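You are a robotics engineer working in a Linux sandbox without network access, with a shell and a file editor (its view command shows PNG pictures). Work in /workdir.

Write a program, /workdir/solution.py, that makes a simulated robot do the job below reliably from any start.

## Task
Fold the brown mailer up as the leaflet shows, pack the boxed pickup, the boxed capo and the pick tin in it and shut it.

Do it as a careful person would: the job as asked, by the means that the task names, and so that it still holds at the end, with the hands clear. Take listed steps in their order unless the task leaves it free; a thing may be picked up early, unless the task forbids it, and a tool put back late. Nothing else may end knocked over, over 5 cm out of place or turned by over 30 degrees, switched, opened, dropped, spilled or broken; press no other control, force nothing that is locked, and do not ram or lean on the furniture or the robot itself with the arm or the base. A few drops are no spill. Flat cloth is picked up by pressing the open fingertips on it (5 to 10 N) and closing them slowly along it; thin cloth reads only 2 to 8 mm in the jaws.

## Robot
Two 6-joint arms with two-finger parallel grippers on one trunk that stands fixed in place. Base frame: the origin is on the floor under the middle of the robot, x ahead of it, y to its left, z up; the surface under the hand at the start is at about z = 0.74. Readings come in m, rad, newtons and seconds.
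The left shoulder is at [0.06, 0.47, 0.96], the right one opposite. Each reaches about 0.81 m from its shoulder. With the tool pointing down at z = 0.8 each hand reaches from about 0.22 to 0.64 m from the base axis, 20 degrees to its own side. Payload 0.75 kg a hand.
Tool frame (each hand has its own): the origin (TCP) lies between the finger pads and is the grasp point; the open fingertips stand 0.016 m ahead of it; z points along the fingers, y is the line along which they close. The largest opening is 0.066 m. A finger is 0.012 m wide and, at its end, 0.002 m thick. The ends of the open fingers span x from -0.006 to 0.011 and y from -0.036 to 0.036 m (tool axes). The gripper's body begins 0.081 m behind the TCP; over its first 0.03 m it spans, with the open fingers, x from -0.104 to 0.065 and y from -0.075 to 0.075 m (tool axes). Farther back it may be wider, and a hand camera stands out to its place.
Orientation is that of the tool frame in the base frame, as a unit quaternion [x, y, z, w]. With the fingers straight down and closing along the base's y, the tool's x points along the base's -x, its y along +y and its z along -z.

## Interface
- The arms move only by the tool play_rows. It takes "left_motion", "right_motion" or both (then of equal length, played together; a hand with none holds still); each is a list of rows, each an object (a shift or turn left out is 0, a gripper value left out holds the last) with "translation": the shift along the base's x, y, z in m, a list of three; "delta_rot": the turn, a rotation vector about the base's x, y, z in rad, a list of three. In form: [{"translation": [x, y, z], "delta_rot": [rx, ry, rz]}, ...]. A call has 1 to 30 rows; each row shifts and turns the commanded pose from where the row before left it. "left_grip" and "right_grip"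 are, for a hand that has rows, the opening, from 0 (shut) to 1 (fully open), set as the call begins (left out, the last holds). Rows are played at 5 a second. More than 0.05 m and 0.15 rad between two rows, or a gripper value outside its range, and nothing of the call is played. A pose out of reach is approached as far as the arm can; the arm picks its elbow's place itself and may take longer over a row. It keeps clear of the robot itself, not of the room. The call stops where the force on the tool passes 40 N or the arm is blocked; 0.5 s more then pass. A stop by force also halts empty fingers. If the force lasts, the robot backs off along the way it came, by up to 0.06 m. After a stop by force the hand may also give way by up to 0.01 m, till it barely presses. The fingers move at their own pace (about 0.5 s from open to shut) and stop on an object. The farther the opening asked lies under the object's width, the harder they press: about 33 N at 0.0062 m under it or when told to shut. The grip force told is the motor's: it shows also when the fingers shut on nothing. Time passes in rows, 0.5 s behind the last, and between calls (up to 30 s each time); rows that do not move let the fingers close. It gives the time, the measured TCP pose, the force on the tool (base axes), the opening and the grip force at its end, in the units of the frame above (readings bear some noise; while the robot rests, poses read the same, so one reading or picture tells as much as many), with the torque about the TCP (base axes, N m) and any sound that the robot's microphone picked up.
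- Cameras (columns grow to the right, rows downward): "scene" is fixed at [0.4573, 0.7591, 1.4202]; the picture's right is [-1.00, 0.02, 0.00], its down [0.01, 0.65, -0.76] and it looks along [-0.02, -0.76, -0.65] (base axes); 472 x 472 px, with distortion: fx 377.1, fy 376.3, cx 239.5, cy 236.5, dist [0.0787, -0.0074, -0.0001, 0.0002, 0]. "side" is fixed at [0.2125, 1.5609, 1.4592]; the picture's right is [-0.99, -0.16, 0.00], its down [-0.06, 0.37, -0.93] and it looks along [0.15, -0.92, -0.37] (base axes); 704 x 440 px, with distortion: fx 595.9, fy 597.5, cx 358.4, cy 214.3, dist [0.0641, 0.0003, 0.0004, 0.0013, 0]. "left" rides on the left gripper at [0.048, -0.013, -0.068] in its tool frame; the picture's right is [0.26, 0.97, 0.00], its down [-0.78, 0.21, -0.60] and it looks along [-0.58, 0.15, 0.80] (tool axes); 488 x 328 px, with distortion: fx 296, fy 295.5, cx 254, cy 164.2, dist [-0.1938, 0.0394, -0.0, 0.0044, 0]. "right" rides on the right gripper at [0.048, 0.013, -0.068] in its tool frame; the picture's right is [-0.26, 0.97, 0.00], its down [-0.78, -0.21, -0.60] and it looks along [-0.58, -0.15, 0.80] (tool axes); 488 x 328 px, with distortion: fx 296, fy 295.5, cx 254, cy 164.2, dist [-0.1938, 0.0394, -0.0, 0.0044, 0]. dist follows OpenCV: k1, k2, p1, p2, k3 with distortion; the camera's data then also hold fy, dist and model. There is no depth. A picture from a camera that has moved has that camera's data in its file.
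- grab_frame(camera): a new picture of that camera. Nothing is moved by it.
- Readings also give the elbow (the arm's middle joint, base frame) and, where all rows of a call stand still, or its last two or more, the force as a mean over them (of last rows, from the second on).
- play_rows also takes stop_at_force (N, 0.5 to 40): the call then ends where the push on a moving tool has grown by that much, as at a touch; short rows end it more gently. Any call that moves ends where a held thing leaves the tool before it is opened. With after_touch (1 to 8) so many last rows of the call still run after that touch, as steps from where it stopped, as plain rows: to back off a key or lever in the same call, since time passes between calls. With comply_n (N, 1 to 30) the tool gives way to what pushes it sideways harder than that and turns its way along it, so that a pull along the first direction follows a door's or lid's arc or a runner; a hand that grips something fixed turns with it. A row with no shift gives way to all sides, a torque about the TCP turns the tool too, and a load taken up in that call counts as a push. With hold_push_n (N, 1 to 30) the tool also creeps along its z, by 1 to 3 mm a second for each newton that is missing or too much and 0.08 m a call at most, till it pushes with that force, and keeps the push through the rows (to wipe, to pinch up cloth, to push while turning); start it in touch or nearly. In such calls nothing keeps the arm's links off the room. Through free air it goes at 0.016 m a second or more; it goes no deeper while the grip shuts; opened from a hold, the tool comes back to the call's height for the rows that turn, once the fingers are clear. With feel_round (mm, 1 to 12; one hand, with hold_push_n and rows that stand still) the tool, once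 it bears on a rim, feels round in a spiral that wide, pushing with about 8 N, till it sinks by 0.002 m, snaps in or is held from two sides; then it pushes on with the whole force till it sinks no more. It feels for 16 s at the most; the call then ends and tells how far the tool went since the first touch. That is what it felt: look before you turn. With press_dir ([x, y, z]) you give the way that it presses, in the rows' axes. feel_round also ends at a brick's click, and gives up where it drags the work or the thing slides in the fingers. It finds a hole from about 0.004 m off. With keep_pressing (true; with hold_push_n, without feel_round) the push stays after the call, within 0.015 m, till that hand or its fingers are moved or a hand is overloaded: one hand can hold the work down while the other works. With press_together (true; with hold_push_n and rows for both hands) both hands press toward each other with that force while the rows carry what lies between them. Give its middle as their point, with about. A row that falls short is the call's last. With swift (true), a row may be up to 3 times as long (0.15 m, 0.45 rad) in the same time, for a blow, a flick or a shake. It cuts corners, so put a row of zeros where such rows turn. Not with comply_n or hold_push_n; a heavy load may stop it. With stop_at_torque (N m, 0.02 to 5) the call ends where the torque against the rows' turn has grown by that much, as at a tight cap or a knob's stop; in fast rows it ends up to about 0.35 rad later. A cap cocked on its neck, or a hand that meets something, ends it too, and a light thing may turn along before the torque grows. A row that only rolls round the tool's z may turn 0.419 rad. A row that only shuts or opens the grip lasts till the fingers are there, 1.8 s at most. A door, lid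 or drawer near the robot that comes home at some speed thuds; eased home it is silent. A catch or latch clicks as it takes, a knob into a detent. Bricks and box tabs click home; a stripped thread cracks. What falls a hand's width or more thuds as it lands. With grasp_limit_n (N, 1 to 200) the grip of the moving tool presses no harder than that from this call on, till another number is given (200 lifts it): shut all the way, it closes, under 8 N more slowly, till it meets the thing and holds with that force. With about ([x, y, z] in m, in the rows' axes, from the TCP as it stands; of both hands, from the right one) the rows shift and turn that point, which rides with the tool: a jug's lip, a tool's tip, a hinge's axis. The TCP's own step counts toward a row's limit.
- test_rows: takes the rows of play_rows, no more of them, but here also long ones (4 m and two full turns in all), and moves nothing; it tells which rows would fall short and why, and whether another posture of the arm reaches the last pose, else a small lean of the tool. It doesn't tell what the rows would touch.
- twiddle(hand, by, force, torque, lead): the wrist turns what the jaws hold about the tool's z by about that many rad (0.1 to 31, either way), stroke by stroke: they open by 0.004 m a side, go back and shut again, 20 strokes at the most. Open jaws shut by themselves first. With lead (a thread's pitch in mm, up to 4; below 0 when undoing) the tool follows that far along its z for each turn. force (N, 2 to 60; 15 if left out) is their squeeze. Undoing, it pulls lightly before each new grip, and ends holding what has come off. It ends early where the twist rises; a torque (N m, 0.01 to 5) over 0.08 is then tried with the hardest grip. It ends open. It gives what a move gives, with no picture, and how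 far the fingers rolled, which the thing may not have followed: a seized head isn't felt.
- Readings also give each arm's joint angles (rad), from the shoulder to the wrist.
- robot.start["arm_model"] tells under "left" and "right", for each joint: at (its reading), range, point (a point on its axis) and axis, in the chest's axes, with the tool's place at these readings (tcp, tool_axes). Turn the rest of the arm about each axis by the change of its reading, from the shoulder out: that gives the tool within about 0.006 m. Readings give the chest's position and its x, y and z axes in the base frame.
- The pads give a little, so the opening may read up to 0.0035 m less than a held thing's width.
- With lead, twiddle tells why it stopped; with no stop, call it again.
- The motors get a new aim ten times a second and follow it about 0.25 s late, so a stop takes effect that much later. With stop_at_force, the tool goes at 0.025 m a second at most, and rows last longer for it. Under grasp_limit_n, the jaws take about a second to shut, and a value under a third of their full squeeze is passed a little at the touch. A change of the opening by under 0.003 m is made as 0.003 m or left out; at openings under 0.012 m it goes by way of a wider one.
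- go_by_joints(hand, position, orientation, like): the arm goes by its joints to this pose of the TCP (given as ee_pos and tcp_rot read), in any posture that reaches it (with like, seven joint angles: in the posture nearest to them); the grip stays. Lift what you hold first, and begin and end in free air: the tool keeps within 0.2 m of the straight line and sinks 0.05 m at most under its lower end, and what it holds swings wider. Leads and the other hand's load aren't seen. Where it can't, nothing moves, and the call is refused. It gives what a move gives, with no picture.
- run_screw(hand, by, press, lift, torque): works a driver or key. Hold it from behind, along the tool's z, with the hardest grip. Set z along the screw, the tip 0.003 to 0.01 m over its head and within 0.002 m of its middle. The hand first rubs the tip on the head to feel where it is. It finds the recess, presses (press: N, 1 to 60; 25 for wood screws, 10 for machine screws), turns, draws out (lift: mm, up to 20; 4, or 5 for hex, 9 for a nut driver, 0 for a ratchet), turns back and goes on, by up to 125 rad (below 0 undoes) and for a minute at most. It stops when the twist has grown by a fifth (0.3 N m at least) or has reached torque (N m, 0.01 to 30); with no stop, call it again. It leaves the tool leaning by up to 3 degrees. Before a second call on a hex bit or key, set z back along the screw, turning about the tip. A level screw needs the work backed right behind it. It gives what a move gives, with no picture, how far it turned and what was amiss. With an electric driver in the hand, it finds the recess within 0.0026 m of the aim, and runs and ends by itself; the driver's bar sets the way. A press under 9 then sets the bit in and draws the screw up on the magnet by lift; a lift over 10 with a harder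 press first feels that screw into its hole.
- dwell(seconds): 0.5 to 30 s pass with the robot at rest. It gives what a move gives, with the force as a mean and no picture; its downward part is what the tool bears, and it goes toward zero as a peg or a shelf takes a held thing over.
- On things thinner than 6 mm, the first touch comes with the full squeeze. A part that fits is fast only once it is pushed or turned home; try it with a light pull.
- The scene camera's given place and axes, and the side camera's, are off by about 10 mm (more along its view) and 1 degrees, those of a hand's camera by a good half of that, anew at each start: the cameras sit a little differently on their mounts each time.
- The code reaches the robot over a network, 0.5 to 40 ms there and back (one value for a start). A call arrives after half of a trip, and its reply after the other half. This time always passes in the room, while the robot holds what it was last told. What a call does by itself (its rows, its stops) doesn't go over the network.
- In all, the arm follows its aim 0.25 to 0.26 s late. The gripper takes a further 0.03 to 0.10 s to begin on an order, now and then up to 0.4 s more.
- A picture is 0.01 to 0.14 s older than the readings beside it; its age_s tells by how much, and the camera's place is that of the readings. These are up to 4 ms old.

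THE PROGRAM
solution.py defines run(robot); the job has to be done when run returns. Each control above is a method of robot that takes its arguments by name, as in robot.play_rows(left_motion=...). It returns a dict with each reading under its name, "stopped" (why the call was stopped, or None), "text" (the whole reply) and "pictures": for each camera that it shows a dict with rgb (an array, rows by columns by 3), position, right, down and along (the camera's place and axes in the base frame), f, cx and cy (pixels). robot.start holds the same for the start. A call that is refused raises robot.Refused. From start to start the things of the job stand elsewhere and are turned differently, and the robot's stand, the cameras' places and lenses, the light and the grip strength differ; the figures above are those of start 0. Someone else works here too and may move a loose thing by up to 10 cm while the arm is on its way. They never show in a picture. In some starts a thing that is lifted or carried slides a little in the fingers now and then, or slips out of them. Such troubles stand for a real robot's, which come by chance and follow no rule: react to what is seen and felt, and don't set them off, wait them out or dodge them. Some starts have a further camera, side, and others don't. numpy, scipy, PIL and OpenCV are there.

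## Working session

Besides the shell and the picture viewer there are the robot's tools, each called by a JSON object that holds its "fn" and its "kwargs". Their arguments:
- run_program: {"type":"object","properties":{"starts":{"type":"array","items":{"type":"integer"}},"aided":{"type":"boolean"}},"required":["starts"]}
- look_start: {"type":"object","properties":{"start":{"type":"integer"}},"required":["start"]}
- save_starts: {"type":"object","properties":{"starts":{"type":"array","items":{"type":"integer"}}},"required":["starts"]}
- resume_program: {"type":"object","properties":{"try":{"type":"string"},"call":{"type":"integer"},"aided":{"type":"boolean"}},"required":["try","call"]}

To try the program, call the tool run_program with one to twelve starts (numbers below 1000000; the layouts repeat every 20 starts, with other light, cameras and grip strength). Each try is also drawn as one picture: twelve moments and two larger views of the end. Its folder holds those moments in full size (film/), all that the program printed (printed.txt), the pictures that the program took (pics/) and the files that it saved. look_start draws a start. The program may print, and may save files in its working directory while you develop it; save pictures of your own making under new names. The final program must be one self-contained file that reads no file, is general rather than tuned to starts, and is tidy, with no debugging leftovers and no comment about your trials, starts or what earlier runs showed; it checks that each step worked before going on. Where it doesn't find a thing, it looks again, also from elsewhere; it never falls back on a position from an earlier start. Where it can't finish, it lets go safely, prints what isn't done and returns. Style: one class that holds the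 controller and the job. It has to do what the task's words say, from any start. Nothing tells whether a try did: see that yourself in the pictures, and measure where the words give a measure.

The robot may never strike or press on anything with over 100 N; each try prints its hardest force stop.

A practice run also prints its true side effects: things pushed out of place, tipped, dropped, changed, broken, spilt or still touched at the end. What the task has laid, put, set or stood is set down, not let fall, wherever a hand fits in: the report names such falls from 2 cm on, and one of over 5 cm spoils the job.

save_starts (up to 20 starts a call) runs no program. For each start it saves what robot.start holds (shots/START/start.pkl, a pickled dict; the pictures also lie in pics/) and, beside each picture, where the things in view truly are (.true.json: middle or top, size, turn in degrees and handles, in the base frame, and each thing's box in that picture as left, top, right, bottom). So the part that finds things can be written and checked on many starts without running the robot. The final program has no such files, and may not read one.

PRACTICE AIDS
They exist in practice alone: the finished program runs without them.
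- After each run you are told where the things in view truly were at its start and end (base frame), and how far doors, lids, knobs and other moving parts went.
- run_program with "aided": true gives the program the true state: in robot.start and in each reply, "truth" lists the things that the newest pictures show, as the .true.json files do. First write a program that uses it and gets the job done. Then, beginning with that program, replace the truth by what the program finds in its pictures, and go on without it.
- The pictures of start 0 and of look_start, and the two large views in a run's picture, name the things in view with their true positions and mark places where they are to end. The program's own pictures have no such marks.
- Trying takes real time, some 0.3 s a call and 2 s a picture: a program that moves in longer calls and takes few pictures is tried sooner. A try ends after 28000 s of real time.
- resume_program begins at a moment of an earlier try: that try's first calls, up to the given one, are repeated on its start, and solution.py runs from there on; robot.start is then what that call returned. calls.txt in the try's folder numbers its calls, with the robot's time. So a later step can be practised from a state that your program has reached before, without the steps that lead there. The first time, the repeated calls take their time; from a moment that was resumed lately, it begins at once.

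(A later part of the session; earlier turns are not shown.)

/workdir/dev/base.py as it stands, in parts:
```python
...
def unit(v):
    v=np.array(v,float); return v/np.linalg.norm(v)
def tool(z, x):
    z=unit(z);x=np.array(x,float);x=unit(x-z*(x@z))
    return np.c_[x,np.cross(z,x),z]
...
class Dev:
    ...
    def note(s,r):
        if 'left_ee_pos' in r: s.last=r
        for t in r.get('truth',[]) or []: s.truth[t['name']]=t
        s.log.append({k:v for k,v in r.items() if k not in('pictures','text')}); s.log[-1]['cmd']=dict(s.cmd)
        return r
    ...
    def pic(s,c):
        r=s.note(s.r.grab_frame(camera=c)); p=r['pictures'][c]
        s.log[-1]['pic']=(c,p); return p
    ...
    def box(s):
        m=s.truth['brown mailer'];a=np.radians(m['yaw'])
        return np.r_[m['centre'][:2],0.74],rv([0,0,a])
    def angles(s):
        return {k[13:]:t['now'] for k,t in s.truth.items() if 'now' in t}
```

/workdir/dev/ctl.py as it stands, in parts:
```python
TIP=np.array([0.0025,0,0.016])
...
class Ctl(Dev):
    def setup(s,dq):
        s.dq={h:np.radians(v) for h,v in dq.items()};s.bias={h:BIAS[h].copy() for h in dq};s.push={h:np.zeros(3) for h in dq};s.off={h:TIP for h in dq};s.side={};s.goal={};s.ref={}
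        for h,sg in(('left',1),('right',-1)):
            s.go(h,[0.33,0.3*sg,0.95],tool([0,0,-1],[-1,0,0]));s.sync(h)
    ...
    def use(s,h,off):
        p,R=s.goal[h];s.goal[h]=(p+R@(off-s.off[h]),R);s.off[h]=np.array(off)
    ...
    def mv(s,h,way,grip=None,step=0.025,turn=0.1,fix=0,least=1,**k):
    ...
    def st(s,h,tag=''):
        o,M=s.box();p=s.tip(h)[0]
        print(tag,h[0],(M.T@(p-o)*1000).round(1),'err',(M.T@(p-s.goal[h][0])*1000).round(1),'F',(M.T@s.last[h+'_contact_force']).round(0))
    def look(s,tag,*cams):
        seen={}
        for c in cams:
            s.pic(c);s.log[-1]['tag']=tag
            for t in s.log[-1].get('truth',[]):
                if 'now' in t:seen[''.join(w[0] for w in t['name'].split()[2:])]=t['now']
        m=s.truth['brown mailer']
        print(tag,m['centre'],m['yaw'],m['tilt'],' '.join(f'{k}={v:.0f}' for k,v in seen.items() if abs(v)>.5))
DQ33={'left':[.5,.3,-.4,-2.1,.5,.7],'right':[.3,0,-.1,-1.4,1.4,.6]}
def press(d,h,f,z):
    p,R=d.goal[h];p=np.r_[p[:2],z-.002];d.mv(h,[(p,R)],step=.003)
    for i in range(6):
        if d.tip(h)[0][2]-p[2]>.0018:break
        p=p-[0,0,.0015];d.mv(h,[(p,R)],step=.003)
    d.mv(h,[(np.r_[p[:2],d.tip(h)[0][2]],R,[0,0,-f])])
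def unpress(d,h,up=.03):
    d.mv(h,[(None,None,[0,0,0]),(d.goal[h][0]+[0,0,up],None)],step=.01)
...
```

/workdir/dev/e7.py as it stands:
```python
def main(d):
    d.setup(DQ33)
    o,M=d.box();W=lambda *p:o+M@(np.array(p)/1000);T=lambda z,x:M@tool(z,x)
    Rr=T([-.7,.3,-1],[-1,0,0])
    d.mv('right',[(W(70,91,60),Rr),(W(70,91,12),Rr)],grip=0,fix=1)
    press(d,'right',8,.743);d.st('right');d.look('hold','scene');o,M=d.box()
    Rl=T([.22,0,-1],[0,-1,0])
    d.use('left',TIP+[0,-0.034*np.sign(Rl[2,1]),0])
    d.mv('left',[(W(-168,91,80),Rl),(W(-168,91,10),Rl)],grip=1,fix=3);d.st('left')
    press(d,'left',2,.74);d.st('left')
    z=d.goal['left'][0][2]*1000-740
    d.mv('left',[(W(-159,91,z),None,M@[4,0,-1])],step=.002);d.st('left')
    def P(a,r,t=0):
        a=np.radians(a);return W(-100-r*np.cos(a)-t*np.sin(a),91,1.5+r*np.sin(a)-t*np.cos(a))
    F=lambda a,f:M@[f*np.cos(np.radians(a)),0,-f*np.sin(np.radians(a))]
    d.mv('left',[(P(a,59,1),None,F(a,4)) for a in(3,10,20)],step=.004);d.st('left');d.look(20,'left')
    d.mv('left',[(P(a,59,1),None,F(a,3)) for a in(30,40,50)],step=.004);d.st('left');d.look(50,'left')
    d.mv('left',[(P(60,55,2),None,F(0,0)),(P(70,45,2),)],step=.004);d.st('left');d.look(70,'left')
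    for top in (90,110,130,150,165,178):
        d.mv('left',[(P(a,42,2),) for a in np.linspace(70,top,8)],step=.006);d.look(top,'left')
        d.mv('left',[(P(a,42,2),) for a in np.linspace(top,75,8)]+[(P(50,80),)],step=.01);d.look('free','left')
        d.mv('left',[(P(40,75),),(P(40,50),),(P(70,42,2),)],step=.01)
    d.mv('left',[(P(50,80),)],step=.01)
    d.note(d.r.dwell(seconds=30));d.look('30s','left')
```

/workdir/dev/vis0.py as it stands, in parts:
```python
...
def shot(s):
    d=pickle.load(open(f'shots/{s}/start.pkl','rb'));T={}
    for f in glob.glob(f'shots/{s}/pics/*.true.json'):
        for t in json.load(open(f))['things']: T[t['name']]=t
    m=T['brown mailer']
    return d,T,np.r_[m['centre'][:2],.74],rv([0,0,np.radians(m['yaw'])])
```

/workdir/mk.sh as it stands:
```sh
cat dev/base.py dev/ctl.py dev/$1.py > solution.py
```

{"fn": "run_program", "kwargs": {"starts": [33], "aided": true}}

```text
start 33: the program ran to its end; ended at 108 s after 50 calls; force stops 0; side effects: order box back is still touched; picture: runs/013_start33/film.png
truly, at the start (base frame, m): brown mailer middle [0.318, 0.037, 0.741], turned -68.0 degrees; boxed pickup middle [0.357, -0.29, 0.76], turned -87.0 degrees; brown mailer inside top [0.321, 0.038, 0.743], turned -68.0 degrees; boxed capo middle [0.511, -0.283, 0.758], turned -87.0 degrees; pick tin middle [0.434, -0.286, 0.757], turned -87.0 degrees; brown mailer back wall middle [0.407, 0.073, 0.741], turned to -0.0 degrees (shut 90.0, open 0.0); brown mailer front wall middle [0.229, 0.001, 0.741], turned to 0.0 degrees (shut 90.0, open 0.0); brown mailer right outer wall middle [0.369, -0.091, 0.741], turned to 0.0 degrees (shut 90.0, open 0.0); brown mailer right back ear middle [0.453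, -0.046, 0.741], turned to 0.0 degrees (shut 90.0, open 0.0); brown mailer left back ear middle [0.358, 0.19, 0.741], turned to 0.0 degrees (shut 90.0, open 0.0); brown mailer left outer wall middle [0.266, 0.165, 0.741], turned to 0.0 degrees (shut 90.0, open 0.0); brown mailer lid middle [0.495, 0.108, 0.741], turned to -0.0 degrees (shut 90.0, open 0.0); brown mailer right wall top middle [0.383, -0.126, 0.741], turned to 0.0 degrees (shut 90.0, open 0.0); brown mailer right front ear middle [0.277, -0.117, 0.741], turned to -0.0 degrees (shut 90.0, open 0.0); red goods board middle [0.432, -0.287, 0.744], turned -87.0 degrees; brown mailer left front ear middle [0.182, 0.12, 0.741], turned to -0.0 degrees (shut 90.0, open 0.0)
truly, at the end (base frame, m): brown mailer middle [0.317, 0.035, 0.742], turned -68.0 degrees; boxed pickup middle [0.357, -0.29, 0.76], turned -87.0 degrees; brown mailer inside top [0.321, 0.036, 0.743], turned -68.0 degrees; boxed capo middle [0.511, -0.283, 0.758], turned -87.0 degrees; pick tin middle [0.434, -0.286, 0.757], turned -87.0 degrees; brown mailer right back ear middle [0.453, -0.048, 0.742], turned to 0.0 degrees (shut 90.0, open 0.0); brown mailer back wall middle [0.406, 0.071, 0.741], turned to -0.0 degrees (shut 90.0, open 0.0); brown mailer left back ear middle [0.357, 0.189, 0.743], turned to 3.9 degrees (shut 90.0, open 0.0); brown mailer right lid wing middle [0.538, -0.003, 0.742], turned to 0.0 degrees (shut 90.0, open 0.0); brown mailer right outer wall middle [0.369, -0.093, 0.742], turned to 0.0 degrees (shut 90.0, open 0.0); brown mailer left outer wall middle [0.265, 0.163, 0.742], turned to -0.0 degrees (shut 90.0, open 0.0); brown mailer lid middle [0.494, 0.106, 0.741], turned to 0.0 degrees (shut 90.0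, open 0.0); brown mailer left lid wing middle [0.45, 0.216, 0.742], turned to 0.0 degrees (shut 90.0, open 0.0); brown mailer right wall top middle [0.383, -0.128, 0.742], turned to -0.0 degrees (shut 90.0, open 0.0); brown mailer left wall top middle [0.251, 0.198, 0.742], turned to 0.0 degrees (shut 90.0, open 0.0); brown mailer left inner wall middle [0.237, 0.233, 0.742], turned to 0.0 degrees (shut 90.0, open 0.0)
truly, parts that move: brown mailer back wall turns from 90 (shut) to 0 (open) degrees: -0 at the start, -0 to -0 on the way, -0 at the end; brown mailer front wall turns from 90 (shut) to 0 (open) degrees: 0 at the start, 0 to 0 on the way, 0 at the end; brown mailer right outer wall turns from 90 (shut) to 0 (open) degrees: 0 at the start, 0 to 0 on the way, 0 at the end; brown mailer right back ear turns from 90 (shut) to 0 (open) degrees: 0 at the start, 0 to 0 on the way, 0 at the end; brown mailer left back ear turns from 90 (shut) to 0 (open) degrees: 0 at the start, 0 to 18.2 on the way, 3.9 at the end; brown mailer left outer wall turns from 90 (shut) to 0 (open) degrees: 0 at the start, 0 to 0 on the way, -0 at the end; brown mailer lid turns from 90 (shut) to 0 (open) degrees: -0 at the start, -0 to -0 on the way, 0 at the end; brown mailer right wall top turns from 90 (shut) to 0 (open) degrees: 0 at the start, 0 to 0 on the way, -0 at the end
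 r [69.6 92.   6.7] err [-0.4  1.  -0.4] F [-4.  9. 10.]
hold [0.318, 0.037, 0.742] -68.0 0 
 l [-168.5   90.8    9.3] err [-0.5 -0.2 -0.7] F [1. 1. 4.]
 l [-171.2   90.2    1.1] err [-2.2 -1.2  0.1] F [ 3.  2. -4.]
 l [-157.8   92.     1.2] err [2.1 0.6 0.2] F [-14.  -5.   6.]
 l [-156.2   92.2   19.3] err [ 1.5  0.5 -1.4] F [-3.  0. -7.]
20 [0.318, 0.035, 0.742] -68.0 0 lbe=18
 l [-138.8   90.4   46.1] err [ 1.8 -1.4  0. ] F [-2. -0. -7.]
50 [0.318, 0.035, 0.742] -68.0 0 lbe=4
 l [-119.9   92.8   43.4] err [-1.1  0.1  0.3] F [-10.  -4.   1.]
70 [0.317, 0.035, 0.742] -68.0 0 lbe=4
90 [0.317, 0.035, 0.742] -68.0 0 lbe=4
free [0.317, 0.035, 0.742] -68.0 0 lbe=4
110 [0.317, 0.035, 0.742] -68.0 0 lbe=4
free [0.317, 0.035, 0.742] -68.0 0 lbe=4
130 [0.317, 0.035, 0.742] -68.0 0 lbe=4
free [0.317, 0.035, 0.742] -68.0 0 lbe=4
150 [0.317, 0.035, 0.742] -68.0 0 lbe=4
free [0.317, 0.035, 0.742] -68.0 0 lbe=4
165 [0.317, 0.035, 0.742] -68.0 0 lbe=4
free [0.317, 0.035, 0.742] -68.0 0 lbe=4
178 [0.317, 0.035, 0.742] -68.0 0 lbe=4
free [0.317, 0.035, 0.742] -68.0 0 lbe=4
30s [0.317, 0.035, 0.742] -68.0 0 lbe=4
```

```bash
cd /workdir && python3 - <<'EOF'
s=open('dev/e7.py').read()
a=s.index("    F=lambda");b=s.index("    for top")
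s=s[:a]+"""    d.mv('left',[(P(a,59,1),None,M@[5,0,0]) for a in(3,10,20)],step=.004);d.st('left');d.look(20,'left')
    d.mv('left',[(P(a,59,1),) for a in(30,40)],step=.004);d.st('left');d.look(40,'left')
    d.mv('left',[(P(55,52,2),None,[0,0,0]),(P(70,42,2),)],step=.004);d.st('left');d.look(70,'left')
"""+s[b:]
open('dev/e7.py','w').write(s)
EOF
sh mk.sh e7
```

```text
(no output)
```

{"fn": "run_program", "kwargs": {"starts": [33], "aided": true}}

```text
start 33: the program ran to its end; ended at 107 s after 50 calls; force stops 0; side effects: order box back is still touched; picture: runs/014_start33/film.png
truly, at the start (base frame, m): brown mailer middle [0.318, 0.037, 0.741], turned -68.0 degrees; boxed pickup middle [0.357, -0.29, 0.76], turned -87.0 degrees; brown mailer inside top [0.321, 0.038, 0.743], turned -68.0 degrees; boxed capo middle [0.511, -0.283, 0.758], turned -87.0 degrees; pick tin middle [0.434, -0.286, 0.757], turned -87.0 degrees; brown mailer back wall middle [0.407, 0.073, 0.741], turned to -0.0 degrees (shut 90.0, open 0.0); brown mailer front wall middle [0.229, 0.001, 0.741], turned to 0.0 degrees (shut 90.0, open 0.0); brown mailer right outer wall middle [0.369, -0.091, 0.741], turned to 0.0 degrees (shut 90.0, open 0.0); brown mailer right back ear middle [0.453, -0.046, 0.741], turned to 0.0 degrees (shut 90.0, open 0.0); brown mailer left back ear middle [0.358, 0.19, 0.741], turned to 0.0 degrees (shut 90.0, open 0.0); brown mailer left outer wall middle [0.266, 0.165, 0.741], turned to 0.0 degrees (shut 90.0, open 0.0); brown mailer lid middle [0.495, 0.108, 0.741], turned to -0.0 degrees (shut 90.0, open 0.0); brown mailer right wall top middle [0.383, -0.126, 0.741], turned to 0.0 degrees (shut 90.0, open 0.0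); brown mailer right front ear middle [0.277, -0.117, 0.741], turned to -0.0 degrees (shut 90.0, open 0.0); red goods board middle [0.432, -0.287, 0.744], turned -87.0 degrees; brown mailer left front ear middle [0.182, 0.12, 0.741], turned to -0.0 degrees (shut 90.0, open 0.0)
truly, at the end (base frame, m): brown mailer middle [0.331, 0.024, 0.742], turned -69.0 degrees; boxed pickup middle [0.357, -0.291, 0.76], turned -87.0 degrees; brown mailer inside top [0.334, 0.026, 0.743], turned -69.0 degrees; boxed capo middle [0.511, -0.283, 0.758], turned -87.0 degrees; pick tin middle [0.434, -0.287, 0.757], turned -87.0 degrees; brown mailer right back ear middle [0.465, -0.06, 0.742], turned to 0.0 degrees (shut 90.0, open 0.0); brown mailer left back ear middle [0.374, 0.174, 0.755], turned to 29.7 degrees (shut 90.0, open 0.0); brown mailer back wall middle [0.42, 0.059, 0.741], turned to -0.0 degrees (shut 90.0, open 0.0); brown mailer right lid wing middle [0.551, -0.016, 0.742], turned to 0.1 degrees (shut 90.0, open 0.0); brown mailer right outer wall middle [0.381, -0.104, 0.742], turned to 0.0 degrees (shut 90.0, open 0.0); brown mailer left outer wall middle [0.28, 0.153, 0.742], turned to -0.0 degrees (shut 90.0, open 0.0); brown mailer left wall top middle [0.267, 0.188, 0.742], turned to -0.0 degrees (shut 90.0, open 0.0); brown mailer lid middle [0.508, 0.093, 0.741], turned to 0.0 degrees (shut 90.0, open 0.0); brown mailer right wall top middle [0.394, -0.14, 0.742], turned to -0.0 degrees (shut 90.0, open 0.0); brown mailer left lid wing middle [0.466, 0.203, 0.742], turned to 0.1 degrees (shut 90.0, open 0.0); brown mailer left inner wall middle [0.253, 0.223, 0.742], turned to -0.0 degrees (shut 90.0, open 0.0)
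truly, parts that move: brown mailer back wall turns from 90 (shut) to 0 (open) degrees: -0 at the start, -0 to -0 on the way, -0 at the end; brown mailer front wall turns from 90 (shut) to 0 (open) degrees: 0 at the start, 0 to 0 on the way, 0 at the end; brown mailer right outer wall turns from 90 (shut) to 0 (open) degrees: 0 at the start, 0 to 0 on the way, 0 at the end; brown mailer right back ear turns from 90 (shut) to 0 (open) degrees: 0 at the start, 0 to 0 on the way, 0 at the end; brown mailer left back ear turns from 90 (shut) to 0 (open) degrees: 0 at the start, 0 to 53.2 on the way, 29.7 at the end; brown mailer left outer wall turns from 90 (shut) to 0 (open) degrees: 0 at the start, 0 to 0 on the way, -0 at the end; brown mailer lid turns from 90 (shut) to 0 (open) degrees: -0 at the start, -0 to -0 on the way, 0 at the end; brown mailer right wall top turns from 90 (shut) to 0 (open) degrees: 0 at the start, 0 to 0 on the way, -0 at the end
 r [70.1 91.9  7. ] err [ 0.4  1.8 -0.2] F [-6. 13. 10.]
hold [0.319, 0.037, 0.742] -68.0 0 
 l [-168.4   91.6    9.5] err [-0.8 -0.3 -0.5] F [2. 1. 4.]
 l [-169.8   91.     0.9] err [-2.2 -0.9 -0. ] F [ 4.  2. -4.]
 l [-158.    93.2    0.9] err [ 1.6  0.9 -0.1] F [-15.  -6.   6.]
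 l [-155.    93.1   19.7] err [ 2.7  1.4 -1.1] F [-7. -0. -8.]
20 [0.319, 0.035, 0.742] -68.0 0 lbe=18
 l [-142.6   93.2   40.6] err [5.1 1.5 2. ] F [-6. -1. -5.]
40 [0.319, 0.035, 0.742] -68.0 0 lbe=43
 l [-143.4   94.6   39.1] err [-14.9   7.3  -1.2] F [-24.  -6.  13.]
70 [0.327, 0.027, 0.742] -68.0 0 lbe=41
90 [0.331, 0.024, 0.742] -69.0 0 lbe=53
free [0.331, 0.024, 0.742] -69.0 0 lbe=30
110 [0.331, 0.024, 0.742] -69.0 0 lbe=30
free [0.331, 0.024, 0.742] -69.0 0 lbe=30
130 [0.331, 0.024, 0.742] -69.0 0 lbe=30
free [0.331, 0.024, 0.742] -69.0 0 lbe=30
150 [0.331, 0.024, 0.742] -69.0 0 lbe=30
free [0.331, 0.024, 0.742] -69.0 0 lbe=30
165 [0.331, 0.024, 0.742] -69.0 0 lbe=30
free [0.331, 0.024, 0.742] -69.0 0 lbe=30
178 [0.331, 0.024, 0.742] -69.0 0 lbe=30
free [0.331, 0.024, 0.742] -69.0 0 lbe=30
30s [0.331, 0.024, 0.742] -69.0 0 lbe=30
```

```bash
cd /workdir && python3 - <<'EOF'
s=open('dev/e7.py').read()
a=s.index("    F=lambda") if "    F=lambda" in s else s.index("    d.mv('left',[(P(a,59,1),None,M@[5")
s=s[:a]+"""    d.mv('left',[(P(a,59,1),None,M@[5,0,0]) for a in(3,10,20,30,40)],step=.004);d.st('left');d.look(40,'left')
    d.mv('left',[(P(50,59,1),None,M@[2,0,-1])],step=.004);d.st('left');d.look(50,'left')
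    d.mv('left',[(P(40,70),None,[0,0,0]),(P(30,80),T([.7,0,-1],[0,-1,0])),(P(8,70),)],step=.006);d.look('free','left')
    unpress(d,'right')
    d.mv('left',[(P(10,55,2),)]+[(P(a,50,2),) for a in (20,30,45,60,70)],step=.005);d.look('70 nohold','left')
    for top in (90,110,130,150,165,178):
        o,M=d.box()
        d.mv('left',[(P(a,48,2),) for a in np.linspace(70,top,8)],step=.006);d.look(top,'left')
        d.mv('left',[(P(a,48,2),) for a in np.linspace(top,60,8)],step=.01);d.look('free','left')
    d.mv('left',[(P(50,80),)],step=.01)
    d.note(d.r.dwell(seconds=30));d.look('30s','left')
"""
open('dev/e7.py','w').write(s)
EOF
sh mk.sh e7
```

```text
(no output)
```

{"fn": "run_program", "kwargs": {"starts": [33], "aided": true}}

```text
start 33: the program ran to its end; ended at 101 s after 47 calls; force stops 0; side effects: none; picture: runs/015_start33/film.png
truly, at the start (base frame, m): brown mailer middle [0.318, 0.037, 0.741], turned -68.0 degrees; boxed pickup middle [0.357, -0.29, 0.76], turned -87.0 degrees; brown mailer inside top [0.321, 0.038, 0.743], turned -68.0 degrees; boxed capo middle [0.511, -0.283, 0.758], turned -87.0 degrees; pick tin middle [0.434, -0.286, 0.757], turned -87.0 degrees; brown mailer back wall middle [0.407, 0.073, 0.741], turned to -0.0 degrees (shut 90.0, open 0.0); brown mailer front wall middle [0.229, 0.001, 0.741], turned to 0.0 degrees (shut 90.0, open 0.0); brown mailer right outer wall middle [0.369, -0.091, 0.741], turned to 0.0 degrees (shut 90.0, open 0.0); brown mailer right back ear middle [0.453, -0.046, 0.741], turned to 0.0 degrees (shut 90.0, open 0.0); brown mailer left back ear middle [0.358, 0.19, 0.741], turned to 0.0 degrees (shut 90.0, open 0.0); brown mailer left outer wall middle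 [0.266, 0.165, 0.741], turned to 0.0 degrees (shut 90.0, open 0.0); brown mailer lid middle [0.495, 0.108, 0.741], turned to -0.0 degrees (shut 90.0, open 0.0); brown mailer right wall top middle [0.383, -0.126, 0.741], turned to 0.0 degrees (shut 90.0, open 0.0); brown mailer right front ear middle [0.277, -0.117, 0.741], turned to -0.0 degrees (shut 90.0, open 0.0); red goods board middle [0.432, -0.287, 0.744], turned -87.0 degrees; brown mailer left front ear middle [0.182, 0.12, 0.741], turned to -0.0 degrees (shut 90.0, open 0.0)
truly, at the end (base frame, m): brown mailer middle [0.322, 0.026, 0.742], turned -68.0 degrees; boxed pickup middle [0.357, -0.29, 0.76], turned -87.0 degrees; brown mailer inside top [0.325, 0.028, 0.743], turned -68.0 degrees; boxed capo middle [0.511, -0.283, 0.758], turned -87.0 degrees; pick tin middle [0.434, -0.286, 0.757], turned -87.0 degrees; brown mailer right back ear middle [0.457, -0.057, 0.742], turned to 0.1 degrees (shut 90.0, open 0.0); brown mailer left back ear middle [0.363, 0.178, 0.751], turned to 20.0 degrees (shut 90.0, open 0.0); brown mailer back wall middle [0.411, 0.062, 0.742], turned to -0.0 degrees (shut 90.0, open 0.0); brown mailer right lid wing middle [0.542, -0.013, 0.742], turned to 0.1 degrees (shut 90.0, open 0.0); brown mailer right outer wall middle [0.372, -0.102, 0.742], turned to 0.1 degrees (shut 90.0, open 0.0); brown mailer left outer wall middle [0.271, 0.155, 0.742], turned to 0.0 degrees (shut 90.0, open 0.0); brown mailer lid middle [0.499, 0.097, 0.742], turned to 0.0 degrees (shut 90.0, open 0.0); brown mailer left wall top middle [0.257, 0.19, 0.742], turned to -0.0 degrees (shut 90.0, open 0.0); brown mailer left lid wing middle [0.456, 0.206, 0.742], turned to 0.0 degrees (shut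 90.0, open 0.0); brown mailer left inner wall middle [0.243, 0.225, 0.742], turned to -0.0 degrees (shut 90.0, open 0.0); brown mailer right wall top middle [0.386, -0.137, 0.742], turned to -0.0 degrees (shut 90.0, open 0.0)
truly, parts that move: brown mailer back wall turns from 90 (shut) to 0 (open) degrees: -0 at the start, -0 to -0 on the way, -0 at the end; brown mailer front wall turns from 90 (shut) to 0 (open) degrees: 0 at the start, 0 to 0 on the way, 0 at the end; brown mailer right outer wall turns from 90 (shut) to 0 (open) degrees: 0 at the start, 0 to 0.1 on the way, 0.1 at the end; brown mailer right back ear turns from 90 (shut) to 0 (open) degrees: 0 at the start, 0 to 0.1 on the way, 0.1 at the end; brown mailer left back ear turns from 90 (shut) to 0 (open) degrees: 0 at the start, 0 to 42.9 on the way, 20 at the end; brown mailer left outer wall turns from 90 (shut) to 0 (open) degrees: 0 at the start, 0 to 0 on the way, 0 at the end; brown mailer lid turns from 90 (shut) to 0 (open) degrees: -0 at the start, -0 to -0 on the way, 0 at the end; brown mailer right wall top turns from 90 (shut) to 0 (open) degrees: 0 at the start, 0 to 0 on the way, -0 at the end
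 r [70.7 92.7  6.8] err [ 0.7  1.7 -0.3] F [-5. 12.  9.]
hold [0.318, 0.037, 0.742] -68.0 0 
 l [-168.6   90.9    9.6] err [-0.6 -0.1 -0.4] F [1. 1. 4.]
 l [-171.6   89.8    1. ] err [-2.7 -1.5  0. ] F [ 4.  2. -2.]
 l [-157.9   91.9    1.4] err [2.  0.6 0.4] F [-15.  -6.   8.]
 l [-142.9   92.8   41.1] err [4.8 1.  2.4] F [-7.  0. -4.]
40 [0.318, 0.035, 0.742] -68.0 0 lbe=43
 l [-137.    90.    47.3] err [ 3.6 -1.8  1.3] F [-5. -2. -2.]
50 [0.318, 0.035, 0.742] -68.0 0 lbe=19
free [0.318, 0.035, 0.742] -68.0 0 lbe=19
70 nohold [0.321, 0.028, 0.742] -68.0 0 lbe=20
90 [0.321, 0.028, 0.742] -68.0 0 lbe=20
free [0.321, 0.028, 0.742] -68.0 0 lbe=20
110 [0.321, 0.028, 0.742] -68.0 0 lbe=20
free [0.321, 0.028, 0.742] -68.0 0 lbe=20
130 [0.321, 0.028, 0.742] -68.0 0 lbe=20
free [0.321, 0.028, 0.742] -68.0 0 lbe=20
150 [0.321, 0.028, 0.742] -68.0 0 lbe=20
free [0.321, 0.028, 0.742] -68.0 0 lbe=20
165 [0.321, 0.028, 0.742] -68.0 0 lbe=20
free [0.321, 0.028, 0.742] -68.0 0 lbe=20
178 [0.321, 0.027, 0.742] -68.0 0 lbe=20
free [0.322, 0.026, 0.742] -68.0 0 lbe=20
30s [0.322, 0.026, 0.742] -68.0 0 lbe=20
```

```bash
cd /workdir && python3 - <<'EOF'
s=open('dev/e7.py').read()
a=s.index("    d.mv('left',[(P(a,59,1),None,M@[5")
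s=s[:a]+"""    d.mv('left',[(P(a,59,1),None,M@[5,0,0]) for a in(3,10,20,30)],step=.004);d.st('left');d.look(30,'left')
    d.mv('left',[(P(25,66),None,[0,0,0]),(W(-166,91,3),)],step=.006);d.look('free','left')
    u=Rl[:,2]*.008
    d.mv('left',[(P(10,59,1)+u,None,M@[3,0,0])],step=.004);d.st('left');d.look('in','left')
    for a in (25,40,55,70):
        d.mv('left',[(P(a-7,59,1)+u,),(P(a,59,1)+u,None,M@[3 if a<45 else 0,0,0])],step=.004);d.st('left');d.look(a,'left')
    for top in (90,110,130,150,165,178):
        o,M=d.box()
        d.mv('left',[(P(a,48,2),) for a in np.linspace(70,top,8)],step=.006);d.look(top,'left')
        d.mv('left',[(P(a,48,2),) for a in np.linspace(top,60,8)],step=.01);d.look('free','left')
        if top==110:unpress(d,'right')
    d.mv('left',[(P(50,80),)],step=.01)
    d.note(d.r.dwell(seconds=30));d.look('30s','left')
"""
open('dev/e7.py','w').write(s)
EOF
sh mk.sh e7
```

```text
(no output)
```

{"fn": "run_program", "kwargs": {"starts": [33], "aided": true}}

```text
start 33: the program ran to its end; ended at 102 s after 53 calls; force stops 0; side effects: none; picture: runs/016_start33/film.png
truly, at the start (base frame, m): brown mailer middle [0.318, 0.037, 0.741], turned -68.0 degrees; boxed pickup middle [0.357, -0.29, 0.76], turned -87.0 degrees; brown mailer inside top [0.321, 0.038, 0.743], turned -68.0 degrees; boxed capo middle [0.511, -0.283, 0.758], turned -87.0 degrees; pick tin middle [0.434, -0.286, 0.757], turned -87.0 degrees; brown mailer back wall middle [0.407, 0.073, 0.741], turned to -0.0 degrees (shut 90.0, open 0.0); brown mailer front wall middle [0.229, 0.001, 0.741], turned to 0.0 degrees (shut 90.0, open 0.0); brown mailer right outer wall middle [0.369, -0.091, 0.741], turned to 0.0 degrees (shut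 90.0, open 0.0); brown mailer right back ear middle [0.453, -0.046, 0.741], turned to 0.0 degrees (shut 90.0, open 0.0); brown mailer left back ear middle [0.358, 0.19, 0.741], turned to 0.0 degrees (shut 90.0, open 0.0); brown mailer left outer wall middle [0.266, 0.165, 0.741], turned to 0.0 degrees (shut 90.0, open 0.0); brown mailer lid middle [0.495, 0.108, 0.741], turned to -0.0 degrees (shut 90.0, open 0.0); brown mailer right wall top middle [0.383, -0.126, 0.741], turned to 0.0 degrees (shut 90.0, open 0.0); brown mailer right front ear middle [0.277, -0.117, 0.741], turned to -0.0 degrees (shut 90.0, open 0.0); red goods board middle [0.432, -0.287, 0.744], turned -87.0 degrees; brown mailer left front ear middle [0.182, 0.12, 0.741], turned to -0.0 degrees (shut 90.0, open 0.0)
truly, at the end (base frame, m): brown mailer middle [0.33, 0.024, 0.742], turned -71.0 degrees; boxed pickup middle [0.357, -0.292, 0.76], turned -87.0 degrees; brown mailer inside top [0.333, 0.025, 0.743], turned -71.0 degrees; boxed capo middle [0.511, -0.283, 0.758], turned -87.0 degrees; pick tin middle [0.434, -0.288, 0.757], turned -87.0 degrees; brown mailer left back ear middle [0.386, 0.147, 0.769], turned to 94.3 degrees (shut 90.0, open 0.0); brown mailer back wall middle [0.42, 0.056, 0.742], turned to -0.0 degrees (shut 90.0, open 0.0); brown mailer right back ear middle [0.461, -0.065, 0.742], turned to 0.0 degrees (shut 90.0, open 0.0); brown mailer left outer wall middle [0.284, 0.154, 0.742], turned to 0.0 degrees (shut 90.0, open 0.0); brown mailer lid middle [0.509, 0.087, 0.742], turned to 0.0 degrees (shut 90.0, open 0.0); brown mailer right outer wall middle [0.375, -0.106, 0.742], turned to 0.0 degrees (shut 90.0, open 0.0); brown mailer left lid wing middle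 [0.471, 0.198, 0.742], turned to 0.0 degrees (shut 90.0, open 0.0); brown mailer right lid wing middle [0.549, -0.024, 0.742], turned to 0.0 degrees (shut 90.0, open 0.0); brown mailer left wall top middle [0.271, 0.19, 0.742], turned to -0.0 degrees (shut 90.0, open 0.0); brown mailer left inner wall middle [0.259, 0.225, 0.742], turned to -0.0 degrees (shut 90.0, open 0.0); brown mailer right wall top middle [0.388, -0.142, 0.742], turned to 0.0 degrees (shut 90.0, open 0.0)
truly, parts that move: brown mailer back wall turns from 90 (shut) to 0 (open) degrees: -0 at the start, -0 to -0 on the way, -0 at the end; brown mailer front wall turns from 90 (shut) to 0 (open) degrees: 0 at the start, 0 to 0 on the way, 0 at the end; brown mailer right outer wall turns from 90 (shut) to 0 (open) degrees: 0 at the start, 0 to 0 on the way, 0 at the end; brown mailer right back ear turns from 90 (shut) to 0 (open) degrees: 0 at the start, 0 to 0 on the way, 0 at the end; brown mailer left back ear turns from 90 (shut) to 0 (open) degrees: 0 at the start, 0 to 172 on the way, 94.3 at the end; brown mailer left outer wall turns from 90 (shut) to 0 (open) degrees: 0 at the start, 0 to 0 on the way, 0 at the end; brown mailer lid turns from 90 (shut) to 0 (open) degrees: -0 at the start, -0 to -0 on the way, 0 at the end; brown mailer right wall top turns from 90 (shut) to 0 (open) degrees: 0 at the start, 0 to 0 on the way, 0 at the end
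 r [69.6 92.   6.7] err [-0.4  1.  -0.4] F [-4.  9. 10.]
hold [0.318, 0.037, 0.742] -68.0 0 
 l [-168.5   90.8    9.3] err [-0.5 -0.2 -0.7] F [1. 1. 4.]
 l [-171.2   90.2    1.1] err [-2.2 -1.2  0.1] F [ 3.  2. -4.]
 l [-157.9   91.     1.2] err [ 2.1 -0.3  0.2] F [-12.  -4.   6.]
 l [-151.1   91.7   29.4] err [ 2.3 -0.  -0.7] F [-7. -1. -5.]
30 [0.318, 0.035, 0.742] -68.0 0 lbe=29
free [0.318, 0.035, 0.742] -68.0 0 lbe=9
 l [-156.1   90.6    3.2] err [ 2.3 -1.1  0.2] F [-13.  -4.   3.]
in [0.318, 0.035, 0.742] -68.0 0 lbe=8
 l [-153.2   90.8   15.4] err [ 0.9 -1.  -2.3] F [-6. -2. -7.]
25 [0.318, 0.035, 0.742] -68.0 0 lbe=21
 l [-143.2   91.8   30.3] err [ 2.8  0.1 -0.6] F [-4. -1. -7.]
40 [0.318, 0.035, 0.742] -68.0 0 lbe=40
 l [-136.9   92.2   39.5] err [-2.1  0.4 -1.9] F [-9. -5.  1.]
55 [0.318, 0.035, 0.742] -68.0 0 lbe=50
 l [-124.4   92.2   47.6] err [-3.2  0.4 -1.1] F [-11.  -3.   2.]
70 [0.318, 0.035, 0.742] -68.0 0 lbe=65
90 [0.318, 0.035, 0.742] -68.0 0 lbe=86
free [0.318, 0.035, 0.742] -68.0 0 lbe=62
110 [0.318, 0.035, 0.742] -68.0 0 lbe=108
free [0.318, 0.035, 0.742] -68.0 0 lbe=62
130 [0.322, 0.024, 0.741] -69.0 0 lbe=116
free [0.323, 0.025, 0.742] -69.0 0 lbe=59
150 [0.326, 0.025, 0.742] -70.0 0 lbe=149
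free [0.326, 0.025, 0.742] -70.0 0 lbe=77
165 [0.327, 0.025, 0.742] -70.0 0 lbe=166
free [0.327, 0.025, 0.742] -70.0 0 lbe=86
178 [0.33, 0.024, 0.742] -71.0 0 lbe=172
free [0.33, 0.024, 0.742] -71.0 0 lbe=94
30s [0.33, 0.024, 0.742] -71.0 0 lbe=94
```

```bash
cd /workdir && python3 - <<'EOF'
import sys;sys.path.insert(0,'dev')
from vis0 import *
for s in range(20):
    d,T,o,M=shot(s);b=T.get('red goods board')
    print(s,o[:2],T['brown mailer']['yaw'],b['centre'][:2] if b else None,b['yaw'] if b else None,[ (k[:12],v['centre'][:2],v.get('yaw')) for k,v in T.items() if 'mailer' not in k and 'goods' not in k and 'boxed' not in k and 'tin' not in k][:3])
EOF
```

```text
0 [0.358 0.155] -122.0 [0.427, -0.228] -81.0 []
1 [0.333 0.091] -62.0 [0.342, -0.239] -84.0 []
2 [0.291 0.113] -57.0 [0.549, -0.134] 132.0 []
3 [0.265 0.304] -64.0 [0.327, -0.102] -75.0 []
4 [0.401 0.32 ] -100.0 [0.396, -0.128] 154.0 []
5 [0.307 0.24 ] -77.0 [0.401, -0.183] -132.0 []
6 [0.294 0.084] -115.0 [0.385, -0.267] -73.0 [('orange jack ', [0.586, -0.246], -180.0), ('orange patch', [0.569, -0.364], None)]
7 [0.291 0.181] -77.0 [0.387, -0.156] -51.0 []
8 [0.367 0.207] -71.0 [0.389, -0.2] 65.0 []
9 [0.283 0.055] -123.0 None None []
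10 [0.364 0.234] -77.0 None None []
11 [0.321 0.233] -106.0 [0.373, -0.173] -25.0 [('orange jack ', [0.586, -0.146], -180.0)]
12 [0.276 0.172] -61.0 [0.327, -0.234] -164.0 [('orange jack ', [0.586, -0.196], -180.0), ('orange patch', [0.569, -0.314], None), ('blue jack pl', [0.626, -0.196], -2.0)]
13 [0.318 0.037] -68.0 [0.432, -0.286] -87.0 [('orange patch', [0.619, -0.364], None), ('orange jack ', [0.636, -0.246], -180.0)]
14 [0.293 0.119] -103.0 [0.345, -0.277] 113.0 [('orange jack ', [0.586, -0.246], -180.0), ('orange patch', [0.569, -0.364], None), ('blue jack pl', [0.626, -0.246], -2.0)]
15 [0.264 0.215] -62.0 [0.362, -0.189] -60.0 []
16 [0.352 0.249] -74.0 [0.431, -0.162] 14.0 [('orange jack ', [0.602, -0.146], -179.0)]
17 [0.344 0.147] -72.0 [0.379, -0.253] 92.0 []
18 [0.353 0.311] -102.0 [0.328, -0.129] 80.0 []
19 [0.287 0.144] -56.0 [0.382, -0.201] -110.0 [('orange jack ', [0.586, -0.146], -180.0), ('orange patch', [0.569, -0.264], None), ('blue jack pl', [0.626, -0.146], -2.0)]
```

```bash
cd /workdir && cat > dev/e8.py <<'EOF'
def main(d):
    d.setup(DQ33);d.look('s','scene','side')
    o,M=d.box();W=lambda *p:o+M@(np.array(p)/1000);T=lambda z,x:M@tool(z,x)
    p=W(125,91,0);u=unit((p-[.06,-.47,0])*[1,1,0]);Rr=tool(u*.6-[0,0,1],u)
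    d.mv('right',[(W(125,91,60),Rr),(W(125,91,12),Rr)],grip=0,fix=1)
    press(d,'right',8,.743)
    Rl=T([.22,0,-1],[0,-1,0])
    d.use('left',TIP+[0,-0.034*np.sign(Rl[2,1]),0])
    d.mv('left',[(W(-170,91,80),Rl),(W(-170,91,10),Rl)],grip=1,fix=2)
    press(d,'left',2,.74)
    z=d.goal['left'][0][2]*1000-741
    d.mv('left',[(W(-159,91,z+1),None,M@[4,0,-1])],step=.002);d.st('left')
    def P(a,r,t=0):
        a=np.radians(a);return W(-100-r*np.cos(a)-t*np.sin(a),91,z+1.5+r*np.sin(a)-t*np.cos(a))
    def look(tag):
        d.pic('left');print(tag,d.angles()['left back ear'],end='; ')
    d.mv('left',[(P(a,59,1),None,M@[5,0,0]) for a in(3,10,20,30)],step=.004);look(30)
    d.mv('left',[(P(25,66),None,[0,0,0]),(W(-168,91,z+3),)],step=.006);look('free')
    u=Rl[:,2]*.008
    d.mv('left',[(P(a,59,1)+u,None,M@[3 if a<45 else 0,0,0]) for a in (10,18,25,33,40,48,55,63,70)],step=.004);look(70)
    def sweep(top,wait=0):
        d.mv('left',[(P(a,46,2),) for a in np.linspace(70,top,8)],step=.006);look(top)
        if wait:d.note(d.r.dwell(seconds=wait))
        d.mv('left',[(P(a,46,2),) for a in np.linspace(top,60,8)]+[(P(45,70),)],step=.01);look('free')
        d.mv('left',[(P(30,70),),(P(40,50),)],step=.01)
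    sweep(120);sweep(150);sweep(150);sweep(150,25);sweep(180)
    # push back with the finger's back
    d.mv('left',[(P(40,80),),(P(90,80),),(P(130,80),),(P(130,46),)]+[(P(a,46,-2),) for a in np.linspace(120,10,8)],step=.008);look('back')
    d.mv('left',[(P(a,46,-2),) for a in np.linspace(10,120,8)]+[(P(130,80),)],step=.01);look('free')
EOF
sh mk.sh e8
```

```text
(no output)
```

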